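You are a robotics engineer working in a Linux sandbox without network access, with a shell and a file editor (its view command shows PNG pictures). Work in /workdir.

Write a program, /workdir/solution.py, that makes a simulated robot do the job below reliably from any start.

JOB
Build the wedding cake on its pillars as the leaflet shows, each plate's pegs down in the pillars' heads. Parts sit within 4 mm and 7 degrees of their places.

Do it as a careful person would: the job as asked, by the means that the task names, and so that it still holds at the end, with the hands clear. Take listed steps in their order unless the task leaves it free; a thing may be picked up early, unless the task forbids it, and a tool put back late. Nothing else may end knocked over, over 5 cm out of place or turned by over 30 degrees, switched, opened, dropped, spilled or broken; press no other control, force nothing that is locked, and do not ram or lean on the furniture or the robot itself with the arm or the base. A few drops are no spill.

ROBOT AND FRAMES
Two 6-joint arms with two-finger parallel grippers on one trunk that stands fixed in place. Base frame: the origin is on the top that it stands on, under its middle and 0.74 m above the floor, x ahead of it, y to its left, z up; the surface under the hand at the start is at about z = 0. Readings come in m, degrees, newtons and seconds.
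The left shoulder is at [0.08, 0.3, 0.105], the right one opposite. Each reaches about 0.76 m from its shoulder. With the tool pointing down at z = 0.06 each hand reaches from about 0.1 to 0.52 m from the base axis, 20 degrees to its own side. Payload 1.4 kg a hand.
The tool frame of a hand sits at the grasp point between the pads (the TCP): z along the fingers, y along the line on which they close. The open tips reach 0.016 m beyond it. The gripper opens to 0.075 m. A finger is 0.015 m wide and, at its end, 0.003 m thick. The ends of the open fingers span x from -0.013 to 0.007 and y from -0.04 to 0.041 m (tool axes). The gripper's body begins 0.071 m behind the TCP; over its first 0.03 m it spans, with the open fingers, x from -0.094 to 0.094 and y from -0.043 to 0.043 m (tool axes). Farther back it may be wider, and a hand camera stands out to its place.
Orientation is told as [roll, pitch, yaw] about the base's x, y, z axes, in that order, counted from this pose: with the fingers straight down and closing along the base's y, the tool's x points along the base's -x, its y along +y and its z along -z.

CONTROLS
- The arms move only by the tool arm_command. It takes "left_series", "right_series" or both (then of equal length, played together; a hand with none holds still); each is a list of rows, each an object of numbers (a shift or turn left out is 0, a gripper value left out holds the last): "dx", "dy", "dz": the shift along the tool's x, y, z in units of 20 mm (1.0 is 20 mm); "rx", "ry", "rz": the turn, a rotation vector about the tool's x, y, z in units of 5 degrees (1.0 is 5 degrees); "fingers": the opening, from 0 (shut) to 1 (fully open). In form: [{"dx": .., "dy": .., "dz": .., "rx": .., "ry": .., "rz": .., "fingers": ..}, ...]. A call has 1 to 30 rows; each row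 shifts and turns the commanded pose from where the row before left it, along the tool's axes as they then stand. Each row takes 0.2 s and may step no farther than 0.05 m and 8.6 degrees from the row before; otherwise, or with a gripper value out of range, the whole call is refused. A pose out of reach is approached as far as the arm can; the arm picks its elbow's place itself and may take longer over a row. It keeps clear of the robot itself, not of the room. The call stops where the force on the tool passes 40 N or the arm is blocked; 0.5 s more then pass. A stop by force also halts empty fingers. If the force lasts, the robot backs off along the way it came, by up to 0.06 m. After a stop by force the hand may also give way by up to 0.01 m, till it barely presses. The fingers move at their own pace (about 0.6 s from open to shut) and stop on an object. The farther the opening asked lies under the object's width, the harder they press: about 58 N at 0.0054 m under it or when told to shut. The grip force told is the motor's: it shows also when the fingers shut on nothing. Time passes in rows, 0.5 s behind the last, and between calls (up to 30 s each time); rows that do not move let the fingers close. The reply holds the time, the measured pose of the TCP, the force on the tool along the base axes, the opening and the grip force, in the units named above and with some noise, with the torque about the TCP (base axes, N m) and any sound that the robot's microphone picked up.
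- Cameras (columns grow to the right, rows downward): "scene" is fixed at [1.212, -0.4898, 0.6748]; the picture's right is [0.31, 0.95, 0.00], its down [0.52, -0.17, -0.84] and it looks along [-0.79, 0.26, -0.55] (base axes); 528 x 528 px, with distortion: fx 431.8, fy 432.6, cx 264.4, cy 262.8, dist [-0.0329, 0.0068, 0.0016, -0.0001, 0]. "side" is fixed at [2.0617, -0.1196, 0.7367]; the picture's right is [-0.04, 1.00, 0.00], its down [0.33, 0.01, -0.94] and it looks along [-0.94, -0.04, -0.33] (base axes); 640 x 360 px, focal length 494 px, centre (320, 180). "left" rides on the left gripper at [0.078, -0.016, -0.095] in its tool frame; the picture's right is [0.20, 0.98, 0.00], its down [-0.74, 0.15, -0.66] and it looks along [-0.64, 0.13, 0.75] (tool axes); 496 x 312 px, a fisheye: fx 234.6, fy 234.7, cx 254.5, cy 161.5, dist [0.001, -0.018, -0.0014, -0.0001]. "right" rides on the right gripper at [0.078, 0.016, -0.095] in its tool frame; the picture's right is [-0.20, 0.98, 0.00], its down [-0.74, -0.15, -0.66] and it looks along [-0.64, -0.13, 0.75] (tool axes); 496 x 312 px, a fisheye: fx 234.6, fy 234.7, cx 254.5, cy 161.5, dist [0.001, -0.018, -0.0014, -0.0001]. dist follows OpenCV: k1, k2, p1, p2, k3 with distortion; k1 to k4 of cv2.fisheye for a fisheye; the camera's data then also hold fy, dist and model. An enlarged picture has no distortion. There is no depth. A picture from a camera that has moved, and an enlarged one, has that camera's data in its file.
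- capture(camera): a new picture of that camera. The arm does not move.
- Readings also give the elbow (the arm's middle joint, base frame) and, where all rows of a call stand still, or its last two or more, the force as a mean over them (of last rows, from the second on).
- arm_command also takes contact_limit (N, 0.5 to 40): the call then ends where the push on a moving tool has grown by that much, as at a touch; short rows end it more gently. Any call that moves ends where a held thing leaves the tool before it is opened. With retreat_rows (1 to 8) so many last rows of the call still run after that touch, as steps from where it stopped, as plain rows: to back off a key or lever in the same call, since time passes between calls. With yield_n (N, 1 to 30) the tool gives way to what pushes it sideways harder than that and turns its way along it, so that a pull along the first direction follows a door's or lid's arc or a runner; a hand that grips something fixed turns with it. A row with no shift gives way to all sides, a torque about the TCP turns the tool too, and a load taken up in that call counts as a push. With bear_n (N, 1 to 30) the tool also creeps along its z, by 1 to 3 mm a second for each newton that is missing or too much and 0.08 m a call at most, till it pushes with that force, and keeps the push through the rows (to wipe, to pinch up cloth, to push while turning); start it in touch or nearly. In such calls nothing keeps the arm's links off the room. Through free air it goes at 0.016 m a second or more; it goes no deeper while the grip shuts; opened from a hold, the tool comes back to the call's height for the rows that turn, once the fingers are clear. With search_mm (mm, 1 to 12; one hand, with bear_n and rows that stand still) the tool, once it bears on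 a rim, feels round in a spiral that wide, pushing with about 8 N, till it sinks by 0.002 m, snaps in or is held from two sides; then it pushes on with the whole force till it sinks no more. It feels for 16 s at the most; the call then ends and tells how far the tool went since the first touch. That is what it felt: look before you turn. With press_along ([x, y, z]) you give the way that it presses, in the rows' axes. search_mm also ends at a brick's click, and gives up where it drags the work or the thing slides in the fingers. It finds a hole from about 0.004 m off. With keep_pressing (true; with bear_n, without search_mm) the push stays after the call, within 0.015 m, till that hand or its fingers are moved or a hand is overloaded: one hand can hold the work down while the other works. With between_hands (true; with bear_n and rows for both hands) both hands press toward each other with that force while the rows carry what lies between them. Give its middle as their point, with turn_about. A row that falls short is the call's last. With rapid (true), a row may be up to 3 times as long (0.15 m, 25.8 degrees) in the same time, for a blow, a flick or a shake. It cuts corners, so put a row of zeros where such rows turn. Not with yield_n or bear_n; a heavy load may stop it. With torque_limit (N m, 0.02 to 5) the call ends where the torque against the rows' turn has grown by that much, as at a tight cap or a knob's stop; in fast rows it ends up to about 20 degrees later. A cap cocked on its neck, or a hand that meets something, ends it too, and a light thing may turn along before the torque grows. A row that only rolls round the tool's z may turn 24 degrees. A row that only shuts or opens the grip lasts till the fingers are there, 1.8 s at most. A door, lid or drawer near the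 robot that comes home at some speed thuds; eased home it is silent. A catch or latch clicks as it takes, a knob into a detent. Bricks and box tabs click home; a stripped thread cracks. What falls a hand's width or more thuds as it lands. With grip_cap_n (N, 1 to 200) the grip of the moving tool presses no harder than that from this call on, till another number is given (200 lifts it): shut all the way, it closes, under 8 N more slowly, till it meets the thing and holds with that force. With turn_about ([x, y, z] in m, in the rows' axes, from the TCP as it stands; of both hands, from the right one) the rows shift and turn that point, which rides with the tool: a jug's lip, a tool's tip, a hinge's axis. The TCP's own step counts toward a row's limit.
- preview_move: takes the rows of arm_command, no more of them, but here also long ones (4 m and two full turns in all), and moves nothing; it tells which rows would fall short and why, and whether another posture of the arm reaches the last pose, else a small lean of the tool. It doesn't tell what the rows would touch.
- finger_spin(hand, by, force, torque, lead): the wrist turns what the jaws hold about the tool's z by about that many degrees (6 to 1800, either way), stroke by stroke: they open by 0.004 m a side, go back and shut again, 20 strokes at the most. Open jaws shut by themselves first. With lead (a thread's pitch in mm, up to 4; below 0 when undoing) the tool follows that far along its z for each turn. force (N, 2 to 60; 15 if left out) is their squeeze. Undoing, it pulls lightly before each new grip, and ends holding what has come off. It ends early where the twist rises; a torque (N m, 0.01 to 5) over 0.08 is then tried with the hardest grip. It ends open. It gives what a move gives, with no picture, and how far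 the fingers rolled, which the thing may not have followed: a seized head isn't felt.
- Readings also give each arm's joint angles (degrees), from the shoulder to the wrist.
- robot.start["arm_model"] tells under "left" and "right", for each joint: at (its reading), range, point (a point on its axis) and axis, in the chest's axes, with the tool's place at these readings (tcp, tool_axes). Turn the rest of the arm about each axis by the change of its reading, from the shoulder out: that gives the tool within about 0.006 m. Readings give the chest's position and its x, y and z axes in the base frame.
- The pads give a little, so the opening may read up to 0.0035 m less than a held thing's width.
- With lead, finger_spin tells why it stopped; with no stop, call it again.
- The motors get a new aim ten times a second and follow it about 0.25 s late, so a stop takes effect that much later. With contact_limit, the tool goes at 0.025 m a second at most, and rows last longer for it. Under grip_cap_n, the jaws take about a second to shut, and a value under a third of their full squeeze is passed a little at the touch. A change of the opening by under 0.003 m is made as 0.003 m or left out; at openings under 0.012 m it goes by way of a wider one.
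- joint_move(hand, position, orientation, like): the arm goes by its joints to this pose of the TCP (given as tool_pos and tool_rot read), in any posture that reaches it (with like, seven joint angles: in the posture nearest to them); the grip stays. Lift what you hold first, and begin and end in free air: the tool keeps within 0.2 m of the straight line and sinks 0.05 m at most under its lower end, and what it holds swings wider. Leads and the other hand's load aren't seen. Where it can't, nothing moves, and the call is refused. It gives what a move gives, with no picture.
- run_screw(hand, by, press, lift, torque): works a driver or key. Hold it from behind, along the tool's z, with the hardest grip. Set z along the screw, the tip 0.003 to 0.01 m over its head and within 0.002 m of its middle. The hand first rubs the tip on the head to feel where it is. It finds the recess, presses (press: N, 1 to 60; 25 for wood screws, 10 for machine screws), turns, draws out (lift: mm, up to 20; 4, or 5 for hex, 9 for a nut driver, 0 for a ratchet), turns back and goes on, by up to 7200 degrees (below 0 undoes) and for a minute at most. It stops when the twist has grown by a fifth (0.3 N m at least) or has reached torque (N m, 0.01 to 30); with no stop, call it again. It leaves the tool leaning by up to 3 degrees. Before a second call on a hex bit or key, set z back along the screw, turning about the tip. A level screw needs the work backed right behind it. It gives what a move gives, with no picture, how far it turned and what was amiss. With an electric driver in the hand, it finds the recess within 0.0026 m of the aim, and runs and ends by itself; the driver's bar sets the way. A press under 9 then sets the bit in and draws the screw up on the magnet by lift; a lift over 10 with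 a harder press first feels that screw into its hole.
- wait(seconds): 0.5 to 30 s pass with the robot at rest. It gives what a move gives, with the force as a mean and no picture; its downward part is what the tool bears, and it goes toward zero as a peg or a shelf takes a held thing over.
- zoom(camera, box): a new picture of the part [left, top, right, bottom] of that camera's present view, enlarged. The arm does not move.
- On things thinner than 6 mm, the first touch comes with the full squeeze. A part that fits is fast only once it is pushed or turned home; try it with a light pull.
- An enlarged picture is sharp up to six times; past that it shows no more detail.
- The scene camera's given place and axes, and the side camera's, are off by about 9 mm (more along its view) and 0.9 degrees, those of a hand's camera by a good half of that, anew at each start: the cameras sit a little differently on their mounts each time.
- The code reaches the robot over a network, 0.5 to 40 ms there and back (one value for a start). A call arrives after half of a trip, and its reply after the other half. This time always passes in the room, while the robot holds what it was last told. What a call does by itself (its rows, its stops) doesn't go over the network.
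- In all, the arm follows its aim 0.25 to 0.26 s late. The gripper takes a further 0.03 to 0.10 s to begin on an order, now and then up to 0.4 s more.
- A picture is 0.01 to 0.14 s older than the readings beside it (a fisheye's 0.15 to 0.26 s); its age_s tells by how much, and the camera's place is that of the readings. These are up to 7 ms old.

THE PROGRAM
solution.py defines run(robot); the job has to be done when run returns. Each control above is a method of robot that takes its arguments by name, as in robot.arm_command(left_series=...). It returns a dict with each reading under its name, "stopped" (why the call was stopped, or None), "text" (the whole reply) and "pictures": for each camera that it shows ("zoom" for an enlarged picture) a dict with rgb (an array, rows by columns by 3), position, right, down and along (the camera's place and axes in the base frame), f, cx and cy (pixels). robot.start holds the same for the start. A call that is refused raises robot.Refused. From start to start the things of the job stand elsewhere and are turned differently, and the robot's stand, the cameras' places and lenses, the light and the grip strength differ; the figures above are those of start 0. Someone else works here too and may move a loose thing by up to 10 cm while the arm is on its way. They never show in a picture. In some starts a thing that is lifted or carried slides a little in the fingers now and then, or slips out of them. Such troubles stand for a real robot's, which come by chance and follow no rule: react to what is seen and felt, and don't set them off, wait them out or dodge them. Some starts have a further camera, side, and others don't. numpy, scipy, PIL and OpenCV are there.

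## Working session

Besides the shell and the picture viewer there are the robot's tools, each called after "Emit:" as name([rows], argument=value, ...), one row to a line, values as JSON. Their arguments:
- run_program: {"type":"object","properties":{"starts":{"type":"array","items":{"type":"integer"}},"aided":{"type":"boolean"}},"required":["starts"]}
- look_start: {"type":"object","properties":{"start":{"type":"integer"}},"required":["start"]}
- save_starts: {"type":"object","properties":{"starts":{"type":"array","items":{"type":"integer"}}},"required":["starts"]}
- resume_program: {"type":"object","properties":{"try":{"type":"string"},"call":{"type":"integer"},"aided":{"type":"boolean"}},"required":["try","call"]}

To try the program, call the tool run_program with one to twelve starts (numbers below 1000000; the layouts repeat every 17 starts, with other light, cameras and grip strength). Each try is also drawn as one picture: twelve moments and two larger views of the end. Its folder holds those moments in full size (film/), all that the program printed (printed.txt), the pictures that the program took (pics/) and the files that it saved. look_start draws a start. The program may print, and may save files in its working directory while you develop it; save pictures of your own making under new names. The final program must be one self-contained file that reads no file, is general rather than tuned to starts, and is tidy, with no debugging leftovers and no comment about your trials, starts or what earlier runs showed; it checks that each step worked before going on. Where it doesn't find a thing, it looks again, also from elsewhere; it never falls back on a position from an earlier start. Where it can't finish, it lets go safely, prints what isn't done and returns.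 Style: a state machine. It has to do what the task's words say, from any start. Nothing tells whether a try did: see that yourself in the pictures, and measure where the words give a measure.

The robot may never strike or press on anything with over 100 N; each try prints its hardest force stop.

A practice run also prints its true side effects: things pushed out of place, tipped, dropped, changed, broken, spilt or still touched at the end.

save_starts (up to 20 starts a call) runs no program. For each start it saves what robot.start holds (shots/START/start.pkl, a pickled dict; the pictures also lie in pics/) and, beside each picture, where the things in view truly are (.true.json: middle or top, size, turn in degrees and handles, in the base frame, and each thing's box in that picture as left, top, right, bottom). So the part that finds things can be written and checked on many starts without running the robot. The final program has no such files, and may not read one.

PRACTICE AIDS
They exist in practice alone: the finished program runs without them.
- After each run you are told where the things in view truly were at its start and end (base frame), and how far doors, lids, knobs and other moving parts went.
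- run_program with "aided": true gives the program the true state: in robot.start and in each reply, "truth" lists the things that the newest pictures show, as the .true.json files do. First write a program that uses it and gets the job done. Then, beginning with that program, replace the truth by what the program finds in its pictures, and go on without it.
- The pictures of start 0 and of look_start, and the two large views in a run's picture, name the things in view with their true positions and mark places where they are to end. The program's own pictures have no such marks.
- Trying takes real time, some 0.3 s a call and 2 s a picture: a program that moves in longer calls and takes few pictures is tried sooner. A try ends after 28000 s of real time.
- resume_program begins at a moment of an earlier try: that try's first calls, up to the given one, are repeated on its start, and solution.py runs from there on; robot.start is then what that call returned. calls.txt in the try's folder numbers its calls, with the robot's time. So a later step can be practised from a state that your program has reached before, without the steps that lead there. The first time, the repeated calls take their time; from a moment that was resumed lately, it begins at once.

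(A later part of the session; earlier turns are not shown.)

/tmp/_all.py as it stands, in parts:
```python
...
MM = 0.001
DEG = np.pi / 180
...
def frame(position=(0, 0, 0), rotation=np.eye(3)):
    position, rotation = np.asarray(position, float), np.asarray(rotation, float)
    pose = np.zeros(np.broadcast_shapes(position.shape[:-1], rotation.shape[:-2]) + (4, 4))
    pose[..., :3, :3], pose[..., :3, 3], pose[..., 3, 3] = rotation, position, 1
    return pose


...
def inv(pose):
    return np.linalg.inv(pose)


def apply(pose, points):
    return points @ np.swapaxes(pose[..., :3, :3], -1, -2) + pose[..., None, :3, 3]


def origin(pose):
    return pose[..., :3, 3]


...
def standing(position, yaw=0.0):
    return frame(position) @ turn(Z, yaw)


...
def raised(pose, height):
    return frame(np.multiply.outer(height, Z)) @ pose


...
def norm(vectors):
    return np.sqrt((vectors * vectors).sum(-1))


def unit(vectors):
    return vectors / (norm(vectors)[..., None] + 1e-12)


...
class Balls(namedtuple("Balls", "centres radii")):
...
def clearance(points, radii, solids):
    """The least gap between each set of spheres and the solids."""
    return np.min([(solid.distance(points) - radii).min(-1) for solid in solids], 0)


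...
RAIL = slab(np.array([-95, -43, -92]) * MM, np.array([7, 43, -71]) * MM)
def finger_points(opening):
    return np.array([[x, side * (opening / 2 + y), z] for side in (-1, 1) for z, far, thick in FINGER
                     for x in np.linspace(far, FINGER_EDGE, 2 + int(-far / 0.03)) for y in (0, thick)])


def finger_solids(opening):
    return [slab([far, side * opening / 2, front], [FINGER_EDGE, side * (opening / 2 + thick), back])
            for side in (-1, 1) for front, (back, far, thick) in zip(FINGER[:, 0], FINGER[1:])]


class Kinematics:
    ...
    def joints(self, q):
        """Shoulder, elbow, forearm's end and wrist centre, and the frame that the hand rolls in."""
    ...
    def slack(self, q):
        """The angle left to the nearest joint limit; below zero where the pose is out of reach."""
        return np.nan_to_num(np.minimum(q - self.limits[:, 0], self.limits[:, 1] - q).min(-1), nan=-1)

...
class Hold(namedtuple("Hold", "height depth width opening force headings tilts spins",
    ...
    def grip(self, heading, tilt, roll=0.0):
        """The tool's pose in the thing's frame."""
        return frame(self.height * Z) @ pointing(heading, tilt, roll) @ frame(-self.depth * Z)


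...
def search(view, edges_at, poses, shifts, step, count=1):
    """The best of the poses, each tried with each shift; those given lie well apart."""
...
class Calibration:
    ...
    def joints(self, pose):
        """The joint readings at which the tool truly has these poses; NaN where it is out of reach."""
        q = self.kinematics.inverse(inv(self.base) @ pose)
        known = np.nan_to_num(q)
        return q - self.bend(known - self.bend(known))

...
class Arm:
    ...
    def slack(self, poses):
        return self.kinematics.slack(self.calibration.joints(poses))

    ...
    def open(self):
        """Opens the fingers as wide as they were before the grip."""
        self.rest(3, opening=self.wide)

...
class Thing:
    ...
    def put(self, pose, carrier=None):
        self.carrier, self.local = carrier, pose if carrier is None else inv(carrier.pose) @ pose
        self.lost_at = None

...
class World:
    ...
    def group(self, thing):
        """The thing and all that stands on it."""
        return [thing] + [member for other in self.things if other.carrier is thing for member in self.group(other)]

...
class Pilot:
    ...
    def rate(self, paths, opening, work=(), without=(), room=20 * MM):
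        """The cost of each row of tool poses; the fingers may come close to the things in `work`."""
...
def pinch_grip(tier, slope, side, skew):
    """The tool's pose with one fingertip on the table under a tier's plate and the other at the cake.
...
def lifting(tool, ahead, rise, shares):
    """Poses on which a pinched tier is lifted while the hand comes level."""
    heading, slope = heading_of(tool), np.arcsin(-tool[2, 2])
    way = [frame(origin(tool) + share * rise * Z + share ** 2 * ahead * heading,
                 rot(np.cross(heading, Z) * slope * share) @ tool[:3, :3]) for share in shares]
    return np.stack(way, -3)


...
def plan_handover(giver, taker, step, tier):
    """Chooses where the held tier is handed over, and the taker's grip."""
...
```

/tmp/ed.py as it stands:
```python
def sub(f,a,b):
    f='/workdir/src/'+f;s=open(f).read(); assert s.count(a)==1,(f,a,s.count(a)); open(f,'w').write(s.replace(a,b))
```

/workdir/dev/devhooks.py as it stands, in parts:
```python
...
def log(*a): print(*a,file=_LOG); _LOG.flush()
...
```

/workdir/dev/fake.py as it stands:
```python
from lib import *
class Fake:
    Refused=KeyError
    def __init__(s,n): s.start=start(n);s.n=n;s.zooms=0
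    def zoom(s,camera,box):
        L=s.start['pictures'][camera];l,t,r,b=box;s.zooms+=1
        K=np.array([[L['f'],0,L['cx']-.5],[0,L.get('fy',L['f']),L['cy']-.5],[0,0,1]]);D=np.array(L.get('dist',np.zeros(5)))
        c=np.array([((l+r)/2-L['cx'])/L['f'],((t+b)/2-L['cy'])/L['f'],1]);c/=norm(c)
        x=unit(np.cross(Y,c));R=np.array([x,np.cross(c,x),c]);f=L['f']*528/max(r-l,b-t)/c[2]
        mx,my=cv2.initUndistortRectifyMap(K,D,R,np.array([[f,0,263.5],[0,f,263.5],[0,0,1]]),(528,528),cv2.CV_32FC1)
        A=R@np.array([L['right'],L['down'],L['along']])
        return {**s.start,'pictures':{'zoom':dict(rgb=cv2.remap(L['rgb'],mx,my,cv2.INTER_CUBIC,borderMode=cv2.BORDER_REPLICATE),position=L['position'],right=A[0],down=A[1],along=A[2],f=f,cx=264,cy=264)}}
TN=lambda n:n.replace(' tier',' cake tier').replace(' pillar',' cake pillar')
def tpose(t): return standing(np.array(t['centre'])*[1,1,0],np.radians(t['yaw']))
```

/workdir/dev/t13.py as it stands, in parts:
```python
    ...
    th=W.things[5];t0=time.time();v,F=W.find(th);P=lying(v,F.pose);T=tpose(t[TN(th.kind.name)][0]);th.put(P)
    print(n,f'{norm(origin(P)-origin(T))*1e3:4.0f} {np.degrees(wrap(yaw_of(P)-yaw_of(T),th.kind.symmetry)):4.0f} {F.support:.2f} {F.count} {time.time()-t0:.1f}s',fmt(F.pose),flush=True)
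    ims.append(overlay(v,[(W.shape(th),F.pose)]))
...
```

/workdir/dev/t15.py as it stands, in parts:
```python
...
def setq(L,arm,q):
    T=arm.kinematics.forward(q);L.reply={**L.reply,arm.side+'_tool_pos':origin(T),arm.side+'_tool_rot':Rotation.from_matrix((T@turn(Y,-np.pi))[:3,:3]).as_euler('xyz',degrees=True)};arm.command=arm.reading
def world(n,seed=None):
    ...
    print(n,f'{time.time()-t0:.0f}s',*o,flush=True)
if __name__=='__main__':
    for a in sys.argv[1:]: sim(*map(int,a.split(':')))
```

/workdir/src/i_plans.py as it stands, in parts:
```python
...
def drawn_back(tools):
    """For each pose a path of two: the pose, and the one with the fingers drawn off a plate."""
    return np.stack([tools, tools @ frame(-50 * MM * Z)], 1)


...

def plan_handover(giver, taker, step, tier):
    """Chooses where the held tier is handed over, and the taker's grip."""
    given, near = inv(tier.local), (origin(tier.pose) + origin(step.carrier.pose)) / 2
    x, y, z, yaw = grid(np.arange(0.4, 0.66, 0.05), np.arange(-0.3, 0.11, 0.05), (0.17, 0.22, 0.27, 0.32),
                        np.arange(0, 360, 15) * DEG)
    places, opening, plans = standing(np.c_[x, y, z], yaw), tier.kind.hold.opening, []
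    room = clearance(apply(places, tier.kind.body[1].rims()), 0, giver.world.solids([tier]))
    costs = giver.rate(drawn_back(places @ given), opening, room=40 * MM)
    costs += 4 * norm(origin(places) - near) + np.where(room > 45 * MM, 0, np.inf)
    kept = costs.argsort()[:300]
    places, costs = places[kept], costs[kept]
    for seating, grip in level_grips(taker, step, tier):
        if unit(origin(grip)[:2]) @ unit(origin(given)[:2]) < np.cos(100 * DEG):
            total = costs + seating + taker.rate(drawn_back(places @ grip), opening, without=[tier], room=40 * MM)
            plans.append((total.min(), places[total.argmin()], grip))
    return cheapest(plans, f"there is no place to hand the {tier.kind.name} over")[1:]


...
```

View /workdir/runs/019_start46/film.png

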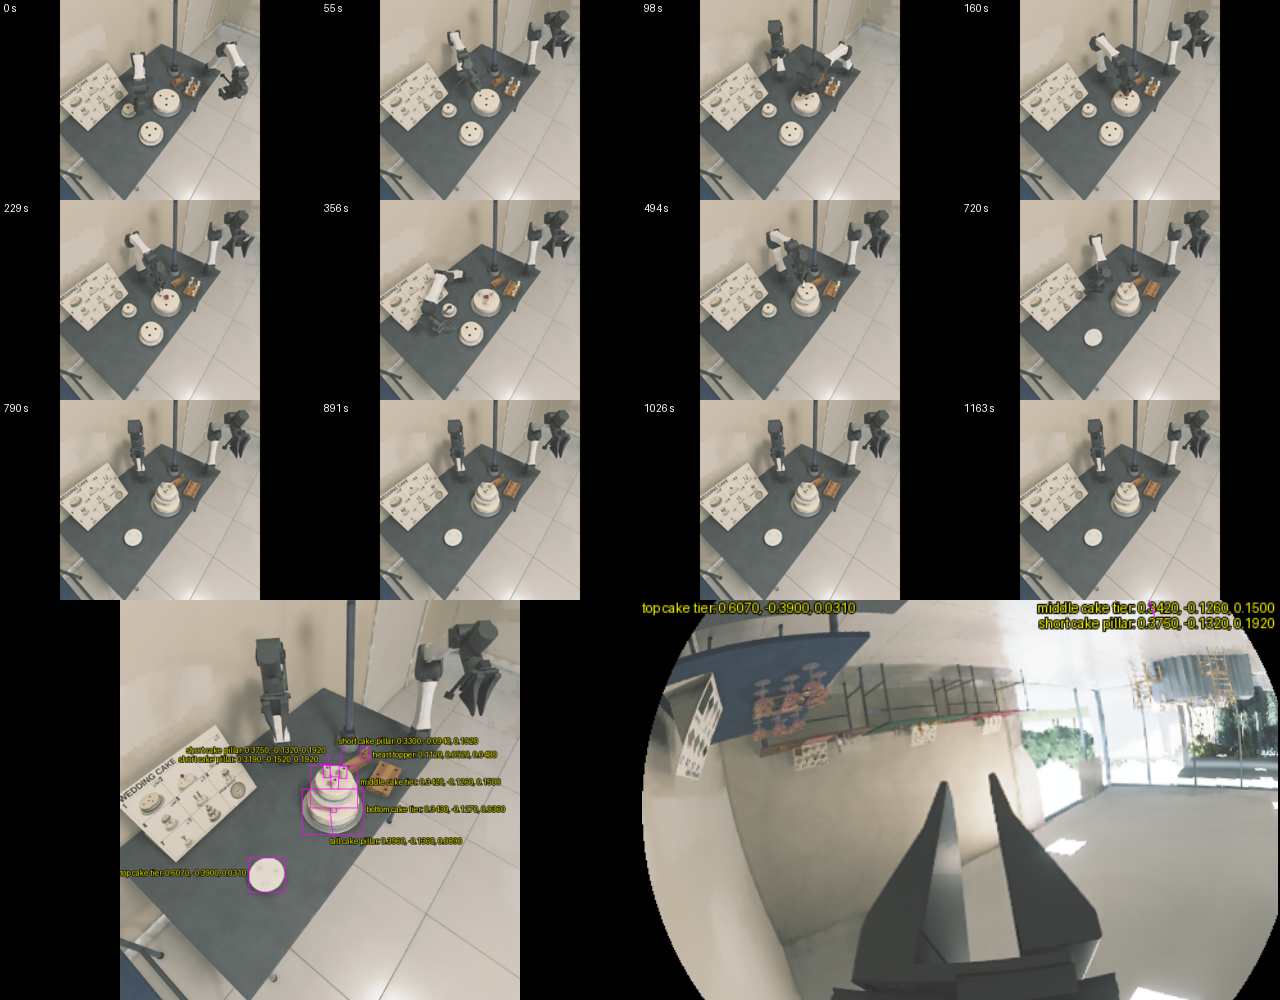

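```bash
cd /workdir; python3 - <<'E'
import glob,re,numpy as np
np.set_printoptions(precision=1,suppress=True,linewidth=200,sign=' ')
for d in sorted(glob.glob('/workdir/runs/01[789]_*')):
    L=open(d+'/log.txt').read().split('\n')
    def V(l): return [np.array(x.replace(',',' ').split(),float) for x in re.findall(r'\[([^\]]*)\]',l)]
    for i,l in enumerate(L):
        if 'play3 0 right' in l and 'play24' in L[i+1]:
            j=max(k for k in range(i) if '_pinch_' in L[k]);t=V(L[j])[0];pl=[x for x in L[:i] if 'PLAN PINCH' in x][-1]
            a,b=V(L[i-1]),V(l);nx=[x for x in L[i+1:i+6] if 'inhand' in x]
            print(d[-2:],'top' if 'top' in L[j] else 'mid',pl.split()[4:9:2],'dist %.1f'%np.linalg.norm((a[0]-t)[:2]),'z',a[0][2],'climb',b[0]-a[0],'w',l.split(' w ')[1][:11],L[i+1].split(' w ')[1][:11],V(nx[0])[-1] if nx else None,nx and re.search(r'lean \S+',nx[0]).group())
E
```

```text
17 mid ['30.0', '12.0', '0.9'] dist 651.2 z 0.034 climb [ 551.9 -344.5   40. ] w 0.0066 57.5 0.0047 58.0 [ 62.1 -16.8  64.2] lean 3.94
17 top ['30.0', '-24.0', '-0.9'] dist 722.7 z 0.031 climb [ 553.1 -400.    41.4] w 0.0043 57.4 0.0039 58.0 [ 42.9  15.2  43.3] lean 0.49
18 mid ['30.0', '-8.0', '0.9'] dist 661.4 z 0.034 climb [ 547.9 -313.4   44.8] w 0.0056 56.6 0.0047 55.9 [ 61.  -15.6  65. ] lean 5.91
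18 top ['30.0', '-40.0', '0.9'] dist 668.9 z 0.031 climb [ 502.  -376.3   46.4] w 0.0047 56.2 0.0043 56.1 [ -2.  -13.7  63.7] lean 1.39
19 mid ['30.0', '4.0', '0.9'] dist 693.7 z 0.034 climb [ 574.4 -351.9   27.4] w 0.0096 48.1 0.0044 54.0 [ 62.1 -16.1  67.1] lean 5.49
19 top ['30.0', '-20.0', '-0.9'] dist 735.8 z 0.031 climb [ 562.5 -406.4   42.3] w 0.0046 53.6 0.0044 53.7 [ 40.4  16.5  47. ] lean 1.07
20 mid ['30.0', '12.0', '0.9'] dist 668.5 z 0.034 climb [ 565.6 -351.5   38.9] w 0.0074 51.0 0.0047 51.2 [ 58.1 -17.3  68.9] lean 4.84
20 top ['30.0', '-24.0', '-0.9'] dist 740.1 z 0.031 climb [ 562.5 -413.7   38.9] w 0.0051 51.1 0.0043 50.8 [ 42.1  15.2  44.5] lean 0.81
21 mid ['30.0', '-28.0', '0.9'] dist 722.8 z 0.034 climb [ 576.3 -346.6   39.6] w 0.0058 57.4 0.0044 57.3 [ 60.5 -17.3  66.9] lean 7.23
21 top ['30.0', '-28.0', '-0.9'] dist 719.4 z 0.031 climb [ 553.  -397.7   37.8] w 0.0044 57.1 0.004 57.5  [ 43.5  14.9  43.2] lean 0.86
22 mid ['30.0', '-44.0', '-0.9'] dist 715.2 z 0.034 climb [ 639.2 -233.4   34.4] w 0.0082 50.6 0.0044 51.3 [ 53.1  16.3  71.6] lean 2.09
22 top ['30.0', '-32.0', '0.9'] dist 705.7 z 0.031 climb [ 510.6 -424.6   42.1] w 0.0051 50.8 0.0044 50.2 [ -1.7 -16.4  62.8] lean 2.71
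23 mid ['30.0', '-28.0', '0.9'] dist 734.7 z 0.034 climb [ 584.2 -352.3   38.2] w 0.0062 54.1 0.0044 54.6 [ 60.8 -17.3  66.8] lean 8.29
23 top ['35.0', '-76.0', '-0.8'] dist 677.3 z 0.031 climb [ 515.3 -422.1   34.2] w 0.0062 54.0 0.004 54.6  [ 33.6  15.4  52.1] lean 0.50
24 mid ['30.0', '48.0', '0.9'] dist 679.8 z 0.034 climb [ 613.5 -375.3   34.9] w 0.0071 58.4 0.0046 57.8 [ 52.7 -16.7  71.5] lean 2.18
24 top ['30.0', '-84.0', '-0.9'] dist 696.3 z 0.031 climb [ 505.  -468.7   35.9] w 0.0051 58.1 0.0039 57.7 [ 35.3  15.4  50.4] lean 0.69
25 mid ['30.0', '40.0', '0.9'] dist 740.6 z 0.034 climb [ 655.6 -404.6   38.1] w 0.0078 50.9 0.0046 51.1 [ 49.4 -16.6  76.5] lean 2.75
25 top ['30.0', '-8.0', '-0.9'] dist 637.1 z 0.031 climb [ 428.9 -405.4   38.9] w 0.0046 50.7 0.0042 51.0 [ 43.3  15.2  46.4] lean 1.32
26 mid ['30.0', '0.0', '0.9'] dist 652.0 z 0.034 climb [ 542.4 -327.2   41.9] w 0.0059 58.8 0.0046 59.2 [ 62.7 -16.7  64.8] lean 5.76
26 top ['30.0', '-72.0', '-0.9'] dist 693.9 z 0.031 climb [ 548.9 -407.    40.5] w 0.0049 58.9 0.0046 58.8 [ 34.8  15.   49.3] lean 0.66
27 mid ['30.0', '-28.0', '0.9'] dist 719.2 z 0.034 climb [ 562.7 -365.9   46.8] w 0.0055 57.4 0.0047 56.9 [ 57.7 -15.3  68.2] lean 7.22
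27 top ['30.0', '-44.0', '0.9'] dist 681.2 z 0.031 climb [ 476.8 -424.5   44.5] w 0.0047 57.4 0.0043 56.8 [ -0.7 -14.8  64.1] lean 3.13
28 mid ['30.0', '8.0', '0.9'] dist 683.4 z 0.034 climb [ 548.1 -353.5   35.4] w 0.0076 53.8 0.0046 53.4 [ 38.2 -16.8  83.7] lean 6.11
28 top ['30.0', '-24.0', '-0.9'] dist 718.0 z 0.031 climb [ 539.9 -409.1   38.7] w 0.0046 53.9 0.0043 54.3 [ 43.7  15.7  45.1] lean 1.18
34 mid ['30.0', '16.0', '0.9'] dist 678.6 z 0.034 climb [ 577.5 -364.3   39.1] w 0.0065 58.1 0.0045 58.7 [ 59.6 -16.9  67.3] lean 3.28
34 top ['30.0', '-24.0', '-0.9'] dist 761.4 z 0.031 climb [ 581.7 -425.6   37.4] w 0.0045 57.8 0.004 58.1  [ 45.6  14.2  42.2] lean 0.87
35 mid ['30.0', '4.0', '0.9'] dist 679.4 z 0.034 climb [ 567.6 -348.2   37.9] w 0.0067 56.1 0.0045 55.4 [ 63.  -17.5  63.7] lean 5.26
35 top ['30.0', '-24.0', '-0.9'] dist 722.6 z 0.031 climb [ 552.3 -400.5   38.5] w 0.0048 55.9 0.0042 56.1 [ 43.3  14.7  42.6] lean 0.91
35 top ['30.0', '56.0', '0.9'] dist 649.7 z 0.031 climb [ 603.  -307.5   32.9] w 0.0056 56.4 0.0042 56.3 [ 38.5 -15.8  47.7] lean 1.34
37 mid ['30.0', '12.0', '0.9'] dist 664.6 z 0.034 climb [ 561.2 -351.5   38.7] w 0.007 50.5  0.0046 50.8 [ 59.  -16.8  66.7] lean 3.89
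37 top ['30.0', '-24.0', '-0.9'] dist 737.6 z 0.031 climb [ 556.7 -416.8   40. ] w 0.0046 51.3 0.0041 51.0 [ 43.4  15.7  46.5] lean 0.68
39 mid ['25.0', '-44.0', '-0.9'] dist 731.2 z 0.034 climb [ 646.9 -250.1   31.5] w 0.0074 51.2 0.0047 51.5 [ 51.9  15.8  69.1] lean 1.49
39 mid ['30.0', '-32.0', '-0.9'] dist 745.7 z 0.034 climb [ 644.1 -266.8   34.6] w 0.0081 50.8 0.0047 51.0 [ 55.1  15.6  68.2] lean 2.11
39 top ['30.0', '-40.0', '0.9'] dist 725.7 z 0.031 climb [ 511.2 -456.8   38.7] w 0.005 51.2  0.0043 51.0 [ 22.6 -16.3  58.8] lean 2.44
40 mid ['30.0', '-24.0', '0.9'] dist 717.4 z 0.034 climb [ 571.2 -352.6   46.6] w 0.0054 53.6 0.0044 54.0 [ 60.3 -16.5  63.9] lean 8.23
40 top ['30.0', '-44.0', '0.9'] dist 685.9 z 0.031 climb [ 481.9 -436.    41.5] w 0.0044 54.3 0.0041 53.9 [ 37.  -14.3  48.4] lean 2.64
41 mid ['30.0', '-4.0', '0.9'] dist 673.9 z 0.034 climb [ 554.5 -339.9   43. ] w 0.0057 57.9 0.0043 57.9 [ 60.3 -17.4  70.1] lean 6.67
41 top ['30.0', '-84.0', '-0.9'] dist 691.9 z 0.031 climb [ 502.9 -464.3   36.9] w 0.0051 58.1 0.004 57.9  [ 34.7  15.7  51.9] lean 0.86
41 top ['30.0', '32.0', '0.9'] dist 708.5 z 0.031 climb [ 561.3 -467.1   36.9] w 0.0052 58.4 0.0046 57.8 [ 35.7 -14.7  49.1] lean 0.78
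42 mid ['30.0', '32.0', '0.9'] dist 722.7 z 0.034 climb [ 628.1 -400.6   36.3] w 0.0081 51.1 0.0046 50.6 [ 54.9 -15.6  69.5] lean 2.05
42 top ['30.0', '-28.0', '0.9'] dist 661.5 z 0.031 climb [ 444.  -459.8   39.4] w 0.0043 51.0 0.0041 51.2 [ 39.4 -14.4  48.5] lean 2.03
43 mid ['30.0', '4.0', '0.9'] dist 661.2 z 0.034 climb [ 554.3 -336.5   41.6] w 0.0059 59.0 0.0044 58.7 [ 61.4 -16.6  63.3] lean 5.95
43 top ['30.0', '-28.0', '-0.9'] dist 703.9 z 0.031 climb [ 540.9 -387.9   39.1] w 0.0048 59.0 0.0044 58.7 [ 43.1  15.   44.5] lean 0.55
46 mid ['30.0', '52.0', '0.9'] dist 84.5 z 20.6 climb [  2.3   5.2  13.3] w 0.0073 56.6 0.0046 57.2 [ 52.2 -16.8  72.7] lean 2.40
46 top ['30.0', '-28.0', '0.9'] dist 55.6 z 19.6 climb [ 8.7 -5.3 19.4] w 0.0043 57.1 0.0 43.6  None []
47 mid ['30.0', '8.0', '0.9'] dist 84.4 z 19.7 climb [12. -1. 23.] w 0.0061 58.3 0.0046 57.9 [ 62.3 -16.7  64.8] lean 4.84
47 top ['30.0', '-16.0', '0.9'] dist 56.0 z 19.3 climb [10.  -3.6 20.6] w 0.0046 57.9 0.0042 58.2 [ 43.8 -14.8  49. ] lean 2.33
48 mid ['30.0', '-4.0', '0.9'] dist 83.7 z 18.9 climb [12.9 -1.3 25.1] w 0.0055 59.5 0.0046 59.0 [ 61.5 -18.3  65.6] lean 6.60
48 top ['30.0', '-76.0', '-0.9'] dist 55.5 z 20.6 climb [ 0.2 -7.3 17.7] w 0.0046 58.9 0.0041 59.0 [ 34.1  15.5  49.7] lean 0.47
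49 mid ['30.0', '40.0', '0.9'] dist 84.5 z 21.1 climb [  5.1   3.8  17.2] w 0.0069 58.7 0.0042 58.8 [ 53.6 -15.9  70.9] lean 1.47
49 top ['30.0', '-84.0', '-0.9'] dist 56.3 z 19.4 climb [-0.5 -8.5 18.6] w 0.0046 58.9 0.004 59.3  [ 34.6  15.7  50.8] lean 0.35
50 mid ['25.0', '52.0', '0.9'] dist 84.4 z 18.3 climb [  1.3   3.9  15.4] w 0.0066 52.7 0.0046 53.0 [ 54.9 -16.9  70.6] lean 2.23
50 top ['30.0', '-28.0', '-0.9'] dist 55.0 z 20.5 climb [ 6.3 -1.9 12.2] w 0.007 52.8  0.0045 53.1 [  0.6  15.   62.5] lean 0.35
51 mid ['30.0', '16.0', '0.9'] dist 83.8 z 18.7 climb [10.5 -0.5 19.5] w 0.0068 58.1 0.0046 58.4 [ 59.7 -15.1  64.9] lean 3.25
51 top ['30.0', '-24.0', '-0.9'] dist 56.1 z 20.6 climb [ 8.9 -4.  20. ] w 0.0046 58.5 0.0042 57.7 [ 46.1  16.1  45.6] lean 0.73
52 mid ['30.0', '-4.0', '0.9'] dist 84.3 z 19.2 climb [11.9 -1.4 22.5] w 0.0057 55.9 0.0045 56.1 [ 62.8 -16.2  65.1] lean 6.66
52 top ['30.0', '-20.0', '-0.9'] dist 55.5 z 19.4 climb [10.6 -2.7 20.5] w 0.0044 56.1 0.004 56.7  [ 45.3  15.7  44.9] lean 1.10
53 mid ['30.0', '0.0', '0.9'] dist 84.0 z 19.2 climb [12.5 -1.4 24.2] w 0.0061 54.0 0.0046 54.4 [ 61.2 -16.1  63.7] lean 5.38
53 top ['30.0', '-24.0', '-0.9'] dist 56.4 z 18.9 climb [10.8 -3.2 21.2] w 0.0046 54.1 0.0042 53.5 [ 40.6  15.8  47. ] lean 1.56
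54 mid ['30.0', '12.0', '0.9'] dist 84.2 z 18.2 climb [ 10.9   1.9  21.5] w 0.0069 51.6 0.0046 51.6 [ 58.1 -15.5  67.9] lean 4.14
54 top ['30.0', '-20.0', '-0.9'] dist 55.8 z 19.7 climb [ 9.3 -1.8 19.9] w 0.0048 51.2 0.0042 50.7 [ 44.3  14.7  44.6] lean 1.33
55 mid ['30.0', '-20.0', '0.9'] dist 83.3 z 18.8 climb [12.7 -2.3 26.2] w 0.0052 57.7 0.0043 57.1 [ 60.5 -16.8  68.5] lean 7.17
55 top ['30.0', '-24.0', '-0.9'] dist 56.1 z 19.2 climb [11.4 -3.1 20.2] w 0.0046 57.0 0.0041 56.8 [ 45.6  15.2  44.6] lean 0.99
56 mid ['25.0', '-48.0', '-0.9'] dist 83.5 z 19.0 climb [ 1.3 -3.4 13.4] w 0.0073 51.0 0.0046 51.0 [ 53.6  16.9  70.3] lean 2.09
56 mid ['25.0', '-40.0', '-0.9'] dist 84.0 z 18.2 climb [ 3.8 -2.9 13.4] w 0.0077 51.2 0.0044 51.2 [ 55.9  16.4  70.1] lean 1.78
56 top ['30.0', '-32.0', '0.9'] dist 55.1 z 18.8 climb [10.9 -4.6 24.3] w 0.0051 51.2 0.0044 51.3 [ -3.  -15.4  63.3] lean 2.80
57 mid ['30.0', '-24.0', '0.9'] dist 83.5 z 20.3 climb [12.2 -2.5 25.8] w 0.0053 54.2 0.0047 53.6 [ 61.7 -16.1  63.3] lean 6.98
57 top ['30.0', '-32.0', '0.9'] dist 54.9 z 19.8 climb [11.5 -4.4 25.8] w 0.0047 53.9 0.0043 54.0 [ -0.2 -14.4  63.1] lean 2.48
```

```bash
cd /workdir; grep -B32 -m1 "TROUBLE calibrate" runs/019_start48/log.txt | grep -v play | cut -c1-180; grep -B8 -m1 "TROUBLE nudge" runs/019_start48/log.txt | cut -c1-180; echo; grep -B8 -A6 -m1 "TROUBLE hand_over" runs/019_start56/log.txt | cut -c1-200; grep -A200 "== set_down" runs/019_start56/log.txt | grep -v play | head -30 | cut -c1-200
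```

```text
   009_calibrate_bottom_tier_right s=0.76 n=422 sh=0.95 [374.2 -96.8   1.2] yaw 143.7 lean 0.66 d [1.4 0.  1.2] [-0.66  0.04  0.27]  
    fingers 010_calibrate_fingers 0.83 [-0.6 -5.1  2.  -1.7  1.  -5.9]
    route right 1 [ 20. -24. 122.  30.  71. -94.]
   011_calibrate_bottom_tier_right s=0.87 n=462 sh=1.00 [373.8 -97.6  -1.8] yaw 143.2 lean 0.43 d [ 1.  -0.8 -1.8] [ 0.4   0.14 -0.23]  
    fingers 012_calibrate_fingers 0.92 [-1.9 -2.8  1.8 -2.4  0.5 -6. ]
    route right 1 [  6. -45. 149.   5.  55.  69.]
   013_calibrate_bottom_tier_right s=0.73 n=478 sh=1.00 [372.5 -95.3  -2.5] yaw 143.4 lean 0.59 d [-0.4  1.5 -2.5] [-0.54 -0.22 -0.02]  
    route right 1 [ 66. -37. 143.  14. 149. 107.]
   014_calibrate_bottom_tier_right s=0.76 n=469 sh=0.97 [370.3 -93.6   0.9] yaw 143.3 lean 0.66 d [-2.5  3.1  0.9] [ 0.47  0.46 -0.09]  
    route right 1 [ 61.  15.  79.  69. 143. 110.]
   015_calibrate_bottom_tier_right s=0.80 n=358 sh=0.72 [374.  -98.4   1.8] yaw 143.2 lean 0.31 d [ 1.2 -1.6  1.8] [-0.27  0.15 -0.17]  
    route right 1 [ 18.  21.  65.  80.  89. -45.]
   016_calibrate_bottom_tier_right s=0.78 n=432 sh=0.96 [372.  -97.7  -0.5] yaw 143.5 lean 0.38 d [-0.8 -0.9 -0.5] [0.16 0.34 0.1 ]  
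    route right 1 [ -7.  10.  99.  73.  15. -12.]
   017_calibrate_bottom_tier_right s=0.70 n=473 sh=1.00 [371.6 -96.8   0.1] yaw 143.3 lean 0.28 d [-1.2 -0.   0.1] [ 0.28  0.01 -0.09]  
    route right 1 [  0. -20.  70.  65.  90.   0.]
   018_calibrate_bottom_tier_scene s=0.85 n=526 sh=1.00 [373.5 -97.   -1.6] yaw 143.4 lean 0.14 d [ 0.7 -0.2 -1.6] [ 0.04  0.13 -0.  ]  
!! TROUBLE calibrate the bottom tier was moved during the calibration
== choose 4 t 413.5 cpu 79
== clear_way 4 t 413.5 cpu 79
    PLAN NUDGE 7.4 slope 70.0 head -15.0 up 0.0 ('top tier', 0.07)
== nudge 4 t 413.5 cpu 91
    route right 1 [-14.   5. 103.  54.  90.  -1.]
      play10 56 right t 428.9 p [ 378.7 -361.4  109.2] read-cmd [ 0.2  2.1 -1.9] [ 0.19 -0.19 -0.12] F [-0.1, 0.9, 2.6] T [-0.01, 0.03, -0.02] w 0.0554 0.0 
   not unmoved top tier
   088_nudge_top_tier_scene s=0.90 n=266 sh=1.00 [ 494.1 -472.2    1.1] yaw -57.6 lean 0.03 d [ 37.1 -87.7   1.1] [ -0.04  -0.02 179.7 ]  
!! TROUBLE nudge the top tier has been moved

      play2  right t 361.7 p [ 645.4 -234.3   20.9] read-cmd [-0.9 -1.3 -0.4] [-0.07  0.11 -0.19] F [4.4, 3.5, -0.3] T [-0.06, 0.03, -0.05] w 0.0185 0.0 
      play3  right t 362.8 p [ 647.4 -236.5   19.2] read-cmd [-1.5 -0.6  2.8] [-0.48 -0.61 -0.08] F [9.6, 7.1, 0.4] T [0.04, 0.08, -0.02] w 0.0183 0.0 
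      play1  right t 363.6 p [ 648.7 -237.6   19. ] read-cmd [-0.9 -1.   2.6] [-0.34 -0.61 -0.08] F [-0.3, 3.0, 2.4] T [-0.02, 0.04, -0.08] w 0.0185 0.0 
      play3 0 right t 364.9 p [ 650.  -241.    32.4] read-cmd [ 0.6 -4.6 16. ] [-2.31 -3.81 -2.07] F [4.7, 4.2, 4.5] T [-0.46, -0.41, 0.12] w 0.0073 51.0 
      play24  right t 370.3 p [ 646.3 -236.6  141.1] read-cmd [ 0.3 -1.5 -7.2] [ 0.75 -0.29  0.76] F [8.3, 3.2, -5.8] T [0.29, 0.08, 0.04] w 0.0046 51.0 
      play1  right t 371.0 p [ 646.2 -236.7  140.1] read-cmd [ 0.2 -1.6 -8.2] [ 0.76 -0.15  0.77] F [3.1, 1.3, -3.8] T [0.34, 0.03, 0.06] w 0.0046 50.9 
   069_pinch_middle_tier_right s=0.84 n=323 sh=0.90 [ 654.6 -324.5  122. ] yaw 145.7 lean 2.09 d [ 3.8 -2.   0.4] [ 1.15 -0.39  3.72]  inhand [53.6 16.9 70.3]
== hand_over 4 t 371.0 cpu 75
!! TROUBLE hand_over there is no place to hand the middle tier over
== recover 4 t 371.0 cpu 78
      play3 38 left t 375.5 p [339.3 305.8 413.3] read-cmd [0.1 1.8 0.8] [ 0.09  0.3  -0.02] F [1.6, 0.6, 0.0] T [-0.02, -0.01, 0.03] w 0.0378 0.0 
== survey 4 t 375.5 cpu 78
== choose 4 t 375.5 cpu 78
== hand_over 4 t 375.5 cpu 78
!! TROUBLE hand_over there is no place to hand the middle tier over
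== set_down 4 t 389.2 cpu 88
    route right 1 [ 18.  52.  51.  31. 137. -52.]
== survey 4 t 412.2 cpu 93
    route right 1 [  0. -20.  70.  65.  90.   0.]
== choose 4 t 415.8 cpu 93
== seek 4 t 415.8 cpu 93
   082_seek_middle_tier_scene s=0.12 n=409 sh=1.00 [ 382.9 -207.8  109.4] yaw 154.8 lean 1.45   
   083_seek_middle_tier_scene s=0.95 n=402 sh=1.00 [ 664.4 -346.     0.5] yaw 29.6 lean 0.03   
== survey 4 t 415.8 cpu 96
== choose 4 t 415.8 cpu 97
== clear_way 4 t 415.8 cpu 97
    PLAN PINCH 5.5 slope 25.0 head -40.0 up -0.9 (np.float64(0.0), np.float64(0.13))
== pinch 4 t 415.8 cpu 98
    route right 1 [ 20.  48.  67.  17. 141. -53.]
   084_pinch_middle_tier_right s=0.83 n=322 sh=0.83 [ 662.4 -344.6    1. ] yaw 149.9 lean 0.08 d [-1.7  1.4  1. ] [ 0.02 -0.08  0.2 ]  
   085_pinch_middle_tier_right s=0.88 n=239 sh=0.87 [ 662.2 -344.5    1.2] yaw 149.3 lean 0.10 d [-0.2  0.1  0.3] [ 0.08  0.08 -0.51]  
   086_pinch_middle_tier_right s=0.79 n=322 sh=0.90 [ 665.5 -346.8  121.4] yaw 152.2 lean 1.78 d [ 2.5 -3.1  0.9] [ 0.74 -0.4   2.23]  inhand [55.9 16.4 70.1]
== hand_over 4 t 453.2 cpu 100
    route right 2 [ 12.  20. 112. -44.  22. -88.]
   087_hand_over_middle_tier_right s=0.68 n=313 sh=0.88 [598.2  -1.8 194. ] yaw -89.8 lean 6.42 d [ 1.3 -0.3 -0.2] [-0.12  0.32  0.15]  inhand [57.3 16.5 70.1]
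    route left 1 [ -0.  28. 105. -45. 171.  84.]
   088_hand_over_middle_tier_left s=0.72 n=348 sh=0.93 [597.2  -2.4 190.6] yaw -89.6 lean 6.79 d [-1.1 -0.1 -3.1] [0.16 0.35 0.22]  
   089_hand_over_middle_tier_left s=0.73 n=335 sh=0.90 [597.1  -2.4 191.1] yaw -89.6 lean 6.87 d [0.  0.1 0.4] [-0.14  0.07  0.02]  
    route right 1 [  0. -20.  70.  65.  90.   0.]
== seat 4 t 493.3 cpu 105
    route left 1 [-39.  22. 123. -59. 151.  88.]
   090_seat_bottom_tier_left s=0.81 n=593 sh=0.92 [ 365.5 -201.7    2.1] yaw 131.4 lean 0.28 d [ 0.2 -2.4  2.2] [-0.02 -0.21 -0.22]  
   091_seat_middle_tier_left s=0.67 n=302 sh=0.82 [ 366.9 -199.   153.2] yaw -108.2 lean 0.70 d [1.6 0.8 0.1] [0.56 0.04 0.12]  inhand [  1.9 -14.3  86.3]
   092_seat_bottom_tier_left s=0.84 n=582 sh=0.93 [ 366.1 -201.8    2.4] yaw 131.5 lean 0.35 d [ 0.5 -0.   0.3] [-0.12 -0.08  0.12]  
   093_seat_middle_tier_left s=0.71 n=301 sh=0.82 [ 364.7 -201.8  134. ] yaw -108.5 lean 0.20 d [ 0. -0.  0.] [-0.24  0.21  0.23]  inhand [  1.9 -14.2  86.3]
```

```bash
cd /workdir/dev; cat > t31.py <<'E'
from t15 import *
import time
def run(n,head,side,slope=25,skew=45,tier=1,variants=()):
    J=world(n);L=J.eyes.link;arms=J.arms;W=J.world;P=J.pilots
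    for st in J.steps[:4 if tier==1 else 8]:
        th=[x for x in W.things if x.kind is st.kind and x not in J.done][0];th.carrier,th.local=st.carrier,frame(st.seat);J.done.append(th)
    st=J.step;th=W.tiers[tier]
    T=standing(origin(th.pose),head*DEG)@pinch_grip(th.kind,slope*DEG,side,skew*DEG)
    E=lifting(T,0,.13,[1])[0];G=inv(th.pose)@T
    q=arms[0].calibration.joints(E)
    if arms[0].kinematics.slack(q)<0: return None
    setq(L,arms[0],q)
    pose=frame(origin(E)-origin(T))@th.pose;pose=raised(pose,origin(E)[2]-origin(pose)[2]-.014);th.put(pose,arms[0])
    t0=time.time()
    try:
        H,G2=plan_handover(P[0],P[1],st,th);qs=[np.degrees(a.calibration.joints(x)).round() for a,x in zip(arms,(H@inv(th.local),H@G2))]
        sep=np.degrees(np.arccos(unit(origin(G2)[:2])@unit(origin(inv(th.local))[:2])))
        o=f'{origin(H).round(2)} sep {sep:.0f} {qs[0]} {qs[1]} slack {np.degrees(arms[0].slack(H@inv(th.local))):.0f} {np.degrees(arms[1].slack(H@G2)):.0f}'
    except Trouble as e: o='FAIL'
    print(n,tier,'head',head,'side',side,'up',T[2,1].round(1),o,f'{time.time()-t0:.1f}s',flush=True)
if __name__=='__main__':
  for tier in (1,2):
    for side in (-1,1):
        for head in (-64,-48,-32,-16,0,20,40): run(5,head,side,tier=tier)
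E
python3 t31.py; python3 -c "
from t15 import *
J=world(5);print(np.degrees(J.arms[0].kinematics.limits),np.degrees(J.arms[1].kinematics.limits))"
```

```text
5 1 head -48 side -1 up -0.9 FAIL 4.0s
5 1 head -32 side -1 up -0.9 [ 0.5  -0.1   0.22] sep 106 [  6. -12. 146. -45.  30. -90.] [-18.  31.  96. -37. 152. -90.] slack 28 26 4.7s
5 1 head -16 side -1 up -0.9 [ 0.55 -0.15  0.22] sep 102 [  6.  -8. 144. -45.  44. -90.] [-20.  58.  49. -17. 160. -90.] slack 28 18 5.1s
5 1 head 0 side -1 up -0.9 [ 0.5  -0.2   0.27] sep 108 [ -7. -26. 143. -27.  30. -90.] [-26.  57.  39.  -6. 159. -90.] slack 28 18 5.0s
5 1 head 20 side -1 up -0.9 FAIL 4.2s
5 1 head 40 side -1 up -0.9 FAIL 3.7s
5 1 head -64 side 1 up 0.9 [ 0.55 -0.2   0.17] sep 144 [-13.   9. 141. -60.  58.  90.] [-26.  59.  57. -27. 149. -90.] slack 28 28 5.7s
5 1 head -48 side 1 up 0.9 [ 0.55 -0.2   0.17] sep 140 [-18.  20. 125. -56.  37.  90.] [-31.  42.  90. -42. 124. -90.] slack 28 28 4.7s
5 1 head -32 side 1 up 0.9 [ 0.55 -0.25  0.22] sep 106 [-15.  -6. 142. -46.  69.  90.] [-47.  35.  90. -34. 103.  90.] slack 28 28 4.5s
5 1 head -16 side 1 up 0.9 [ 0.55 -0.2   0.17] sep 112 [-14.  11. 138. -59.  54.  90.] [-38.  35. 102. -47. 102. -90.] slack 28 28 4.6s
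5 1 head 0 side 1 up 0.9 [ 0.55 -0.2   0.17] sep 128 [-15.  12. 137. -59.  52.  90.] [-31.  42.  90. -42. 124. -90.] slack 28 28 4.3s
5 1 head 20 side 1 up 0.9 [ 0.6  -0.25  0.17] sep 108 [ -8.   8. 142. -60.  84.  90.] [-38.  49.  77. -36. 122.  90.] slack 28 28 4.5s
5 1 head 40 side 1 up 0.9 [ 0.55 -0.2   0.17] sep 108 [-12.   8. 142. -60.  60.  90.] [-38.  35. 102. -47. 102. -90.] slack 28 28 4.9s
5 2 head -64 side -1 up -0.9 [ 0.45 -0.15  0.32] sep 132 [ -2. -27. 132. -15.  24. -90.] [-29.  26.  80. -16. 166.  90.] slack 22 12 3.4s
5 2 head -48 side -1 up -0.9 FAIL 3.5s
5 2 head -32 side -1 up -0.9 [ 0.45 -0.2   0.32] sep 104 [ -5. -35. 136. -11.  34. -90.] [-32.  40.  58.  -8. 148. -90.] slack 20 28 3.5s
5 2 head -16 side -1 up -0.9 [ 0.45 -0.2   0.32] sep 110 [ -6. -34. 136. -11.  32. -90.] [-32.  46.  47.  -3. 153. -90.] slack 21 25 3.5s
5 2 head 0 side -1 up -0.9 [ 0.45 -0.1   0.32] sep 116 [  8. -24. 130. -16.  30. -90.] [-23.  23.  84. -17. 152. -90.] slack 28 26 3.3s
5 2 head 20 side -1 up -0.9 [ 0.4  -0.05  0.32] sep 126 [ 19. -30. 134. -14.  36. -90.] [-18.  13.  97. -20. 162. -90.] slack 25 16 3.9s
5 2 head 40 side -1 up -0.9 [ 0.45 -0.25  0.27] sep 116 [-16. -34. 147. -23.  26. -90.] [-38.  41.  68. -19. 157.  90.] slack 21 21 3.3s
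5 2 head -64 side 1 up 0.9 [ 0.45 -0.25  0.27] sep 136 [-24. -23. 142. -28.  47.  90.] [-39.  38.  72. -20. 131. -90.] slack 26 28 4.5s
5 2 head -48 side 1 up 0.9 [ 0.45 -0.25  0.27] sep 142 [-24. -22. 141. -29.  46.  90.] [-38.  43.  65. -17. 137. -90.] slack 26 28 4.2s
5 2 head -32 side 1 up 0.9 [ 0.5  -0.25  0.27] sep 158 [-24.   3. 121. -33.  30.  90.] [-35.  57.  39.  -6. 140. -90.] slack 26 18 5.4s
5 2 head -16 side 1 up 0.9 [ 0.4  -0.2   0.27] sep 174 [-23. -23. 141. -29.  30.  90.] [-34.  39.  71. -20. 156. -90.] slack 27 22 4.9s
5 2 head 0 side 1 up 0.9 [ 0.4  -0.2   0.27] sep 180 [-23. -22. 141. -29.  29.  90.] [-34.  44.  62. -16. 161. -90.] slack 27 17 4.3s
5 2 head 20 side 1 up 0.9 [ 0.5  -0.3   0.27] sep 100 [-18. -23. 141. -29.  74.  90.] [-44.  47.  57. -14. 111. -90.] slack 28 28 5.3s
5 2 head 40 side 1 up 0.9 [ 0.5  -0.3   0.27] sep 110 [-21. -19. 139. -30.  66.  90.] [-43.  51.  50. -11. 117. -90.] slack 28 28 5.4s
[[ -50.  173.]
 [ -55.  118.]
 [  21.  175.]
 [ -88.   88.]
 [   2.  178.]
 [-118.  118.]] [[-173.  148.]
 [ -55.  118.]
 [  21.  175.]
 [ -88.   88.]
 [   2.  178.]
 [-118.  118.]]
```

```bash
cd /workdir; python3 - <<'E'
exec(open('/tmp/ed.py').read())
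sub('i_plans.py','''def plan_handover(giver, taker, step, tier):
''','''def between_hands(giver, taker, given, grip, opening):
    """The least room between two hands with these grips, also while either is drawn back."""
    mine, theirs = (pilot.arm.kinematics.hand_spheres for pilot in (giver, taker))
    hand = finger_solids(opening) + [RAIL, Balls(mine[:, :3], mine[:, 3])]
    tools = (inv(drawn_back(given[None]))[0, :, None] @ drawn_back(grip[None])).reshape(-1, 4, 4)
    return min(clearance(apply(tools, theirs[:, :3]), theirs[:, 3], hand).min(),
               clearance(apply(tools, finger_points(opening)), 0, hand).min())


def plan_handover(giver, taker, step, tier):
''')
sub('i_plans.py','''        if unit(origin(grip)[:2]) @ unit(origin(given)[:2]) < np.cos(100 * DEG):
            total = costs + seating + taker.rate(drawn_back(places @ grip), opening, without=[tier], room=40 * MM)
''','''        gap = between_hands(giver, taker, given, grip, opening)
        if gap > 30 * MM:
            total = costs + seating + taker.rate(drawn_back(places @ grip), opening, without=[tier], room=40 * MM)
            total += max(70 * MM / gap, 1)
''')
E
cd dev; sed -i 's/sep {sep:.0f}/sep {sep:.0f} gap {1e3*between_hands(*P,inv(th.local),G2,.024):.0f} armgap {armgap(P,qs):.0f}/' t31.py; sed -i 's/^def run/def armgap(P,qs):\n    (a,r),(b,s)=[p.arm.calibration.spheres(np.radians(q)) for p,q in zip(P,qs)];return 1e3*(cdist(a,b)-r[:,None]-s).min()\ndef run/' t31.py; python3 t31.py
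```

```text
5 1 head -48 side -1 up -0.9 [ 0.5  -0.1   0.22] sep 80 gap 79 armgap 148 [  7. -13. 147. -44.  32. -90.] [-27.  13. 121. -44. 118. -90.] slack 28 28 4.2s
5 1 head -32 side -1 up -0.9 [ 0.6  -0.15  0.22] sep 76 gap 75 armgap 136 [  6.   2. 134. -46.  45. -90.] [-23.  42.  77. -29. 132. -90.] slack 28 28 4.4s
5 1 head -16 side -1 up -0.9 [ 0.55 -0.15  0.22] sep 102 gap 102 armgap 220 [  6.  -8. 144. -45.  44. -90.] [-20.  58.  49. -17. 160. -90.] slack 28 18 3.6s
5 1 head 0 side -1 up -0.9 [ 0.5  -0.2   0.27] sep 108 gap 106 armgap 240 [ -7. -26. 143. -27.  30. -90.] [-26.  57.  39.  -6. 159. -90.] slack 28 18 3.6s
5 1 head 20 side -1 up -0.9 [ 0.55 -0.25  0.22] sep 68 gap 65 armgap 105 [ -8. -12. 147. -44.  39. -90.] [-36.  43.  75. -28. 119. -90.] slack 28 28 3.8s
5 1 head 40 side -1 up -0.9 [ 0.55 -0.25  0.22] sep 88 gap 88 armgap 173 [-12.  -9. 144. -45.  30. -90.] [-31.  58.  48. -16. 139. -90.] slack 28 27 4.1s
5 1 head -64 side 1 up 0.9 [ 0.55 -0.2   0.17] sep 144 gap 133 armgap 174 [-13.   9. 141. -60.  58.  90.] [-26.  59.  57. -27. 149. -90.] slack 28 28 4.5s
5 1 head -48 side 1 up 0.9 [ 0.55 -0.2   0.17] sep 140 gap 131 armgap 167 [-18.  20. 125. -56.  37.  90.] [-31.  42.  90. -42. 124. -90.] slack 28 28 4.8s
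5 1 head -32 side 1 up 0.9 [ 0.55 -0.2   0.17] sep 106 gap 67 armgap 69 [-14.  10. 139. -59.  55.  90.] [-40.  33. 104. -48.  95. -90.] slack 28 28 5.4s
5 1 head -16 side 1 up 0.9 [ 0.55 -0.2   0.17] sep 112 gap 85 armgap 82 [-14.  11. 138. -59.  54.  90.] [-38.  35. 102. -47. 102. -90.] slack 28 28 6.0s
5 1 head 0 side 1 up 0.9 [ 0.55 -0.2   0.17] sep 128 gap 125 armgap 134 [-15.  12. 137. -59.  52.  90.] [-31.  42.  90. -42. 124. -90.] slack 28 28 8.0s
5 1 head 20 side 1 up 0.9 [ 0.55 -0.2   0.17] sep 148 gap 134 armgap 192 [-16.  15. 133. -58.  46.  90.] [-26.  54.  68. -32. 144. -90.] slack 28 28 8.0s
5 1 head 40 side 1 up 0.9 [ 0.55 -0.2   0.17] sep 108 gap 73 armgap 68 [-12.   8. 142. -60.  60.  90.] [-38.  35. 102. -47. 102. -90.] slack 28 28 6.4s
5 2 head -64 side -1 up -0.9 [ 0.5  -0.25  0.32] sep 62 gap 30 armgap 59 [ -1. -29. 133. -14.  55. -90.] [-40.  37.  62.  -9. 115. -90.] slack 26 28 4.0s
5 2 head -48 side -1 up -0.9 [ 0.5  -0.3   0.32] sep 78 gap 41 armgap 94 [-15. -27. 132. -15.  40. -90.] [-47.  44.  51.  -5. 123.  90.] slack 28 28 3.9s
5 2 head -32 side -1 up -0.9 [ 0.45 -0.2   0.32] sep 94 gap 53 armgap 145 [ -5. -35. 136. -11.  34. -90.] [-35.  30.  74. -14. 135. -90.] slack 20 28 3.7s
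5 2 head -16 side -1 up -0.9 [ 0.45 -0.2   0.32] sep 110 gap 62 armgap 188 [ -6. -34. 136. -11.  32. -90.] [-32.  46.  47.  -3. 153. -90.] slack 21 25 4.5s
5 2 head 0 side -1 up -0.9 [ 0.45 -0.1   0.32] sep 116 gap 65 armgap 201 [  8. -24. 130. -16.  30. -90.] [-23.  23.  84. -17. 152. -90.] slack 28 26 4.4s
5 2 head 20 side -1 up -0.9 [ 0.4  -0.05  0.32] sep 126 gap 70 armgap 229 [ 19. -30. 134. -14.  36. -90.] [-18.  13.  97. -20. 162. -90.] slack 25 16 5.2s
5 2 head 40 side -1 up -0.9 [ 0.45 -0.25  0.27] sep 116 gap 66 armgap 193 [-16. -34. 147. -23.  26. -90.] [-38.  41.  68. -19. 157.  90.] slack 21 21 4.8s
5 2 head -64 side 1 up 0.9 [ 0.45 -0.25  0.27] sep 136 gap 77 armgap 115 [-24. -23. 142. -28.  47.  90.] [-39.  38.  72. -20. 131. -90.] slack 26 28 5.6s
5 2 head -48 side 1 up 0.9 [ 0.45 -0.25  0.27] sep 142 gap 79 armgap 126 [-24. -22. 141. -29.  46.  90.] [-38.  43.  65. -17. 137. -90.] slack 26 28 4.9s
5 2 head -32 side 1 up 0.9 [ 0.5  -0.25  0.27] sep 158 gap 83 armgap 166 [-24.   3. 121. -33.  30.  90.] [-35.  57.  39.  -6. 140. -90.] slack 26 18 5.2s
5 2 head -16 side 1 up 0.9 [ 0.4  -0.2   0.27] sep 174 gap 84 armgap 206 [-23. -23. 141. -29.  30.  90.] [-34.  39.  71. -20. 156. -90.] slack 27 22 4.5s
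5 2 head 0 side 1 up 0.9 [ 0.4  -0.2   0.27] sep 180 gap 84 armgap 214 [-23. -22. 141. -29.  29.  90.] [-34.  44.  62. -16. 161. -90.] slack 27 17 4.2s
5 2 head 20 side 1 up 0.9 [ 0.55 -0.25  0.22] sep 170 gap 84 armgap 186 [-22.  22. 109. -41.  25.  90.] [-36.  52.  60. -21. 144.  90.] slack 23 28 4.5s
5 2 head 40 side 1 up 0.9 [ 0.5  -0.25  0.27] sep 120 gap 68 armgap 70 [-19. -12. 134. -32.  53.  90.] [-40.  38.  73. -21. 115. -90.] slack 28 28 4.6s
```

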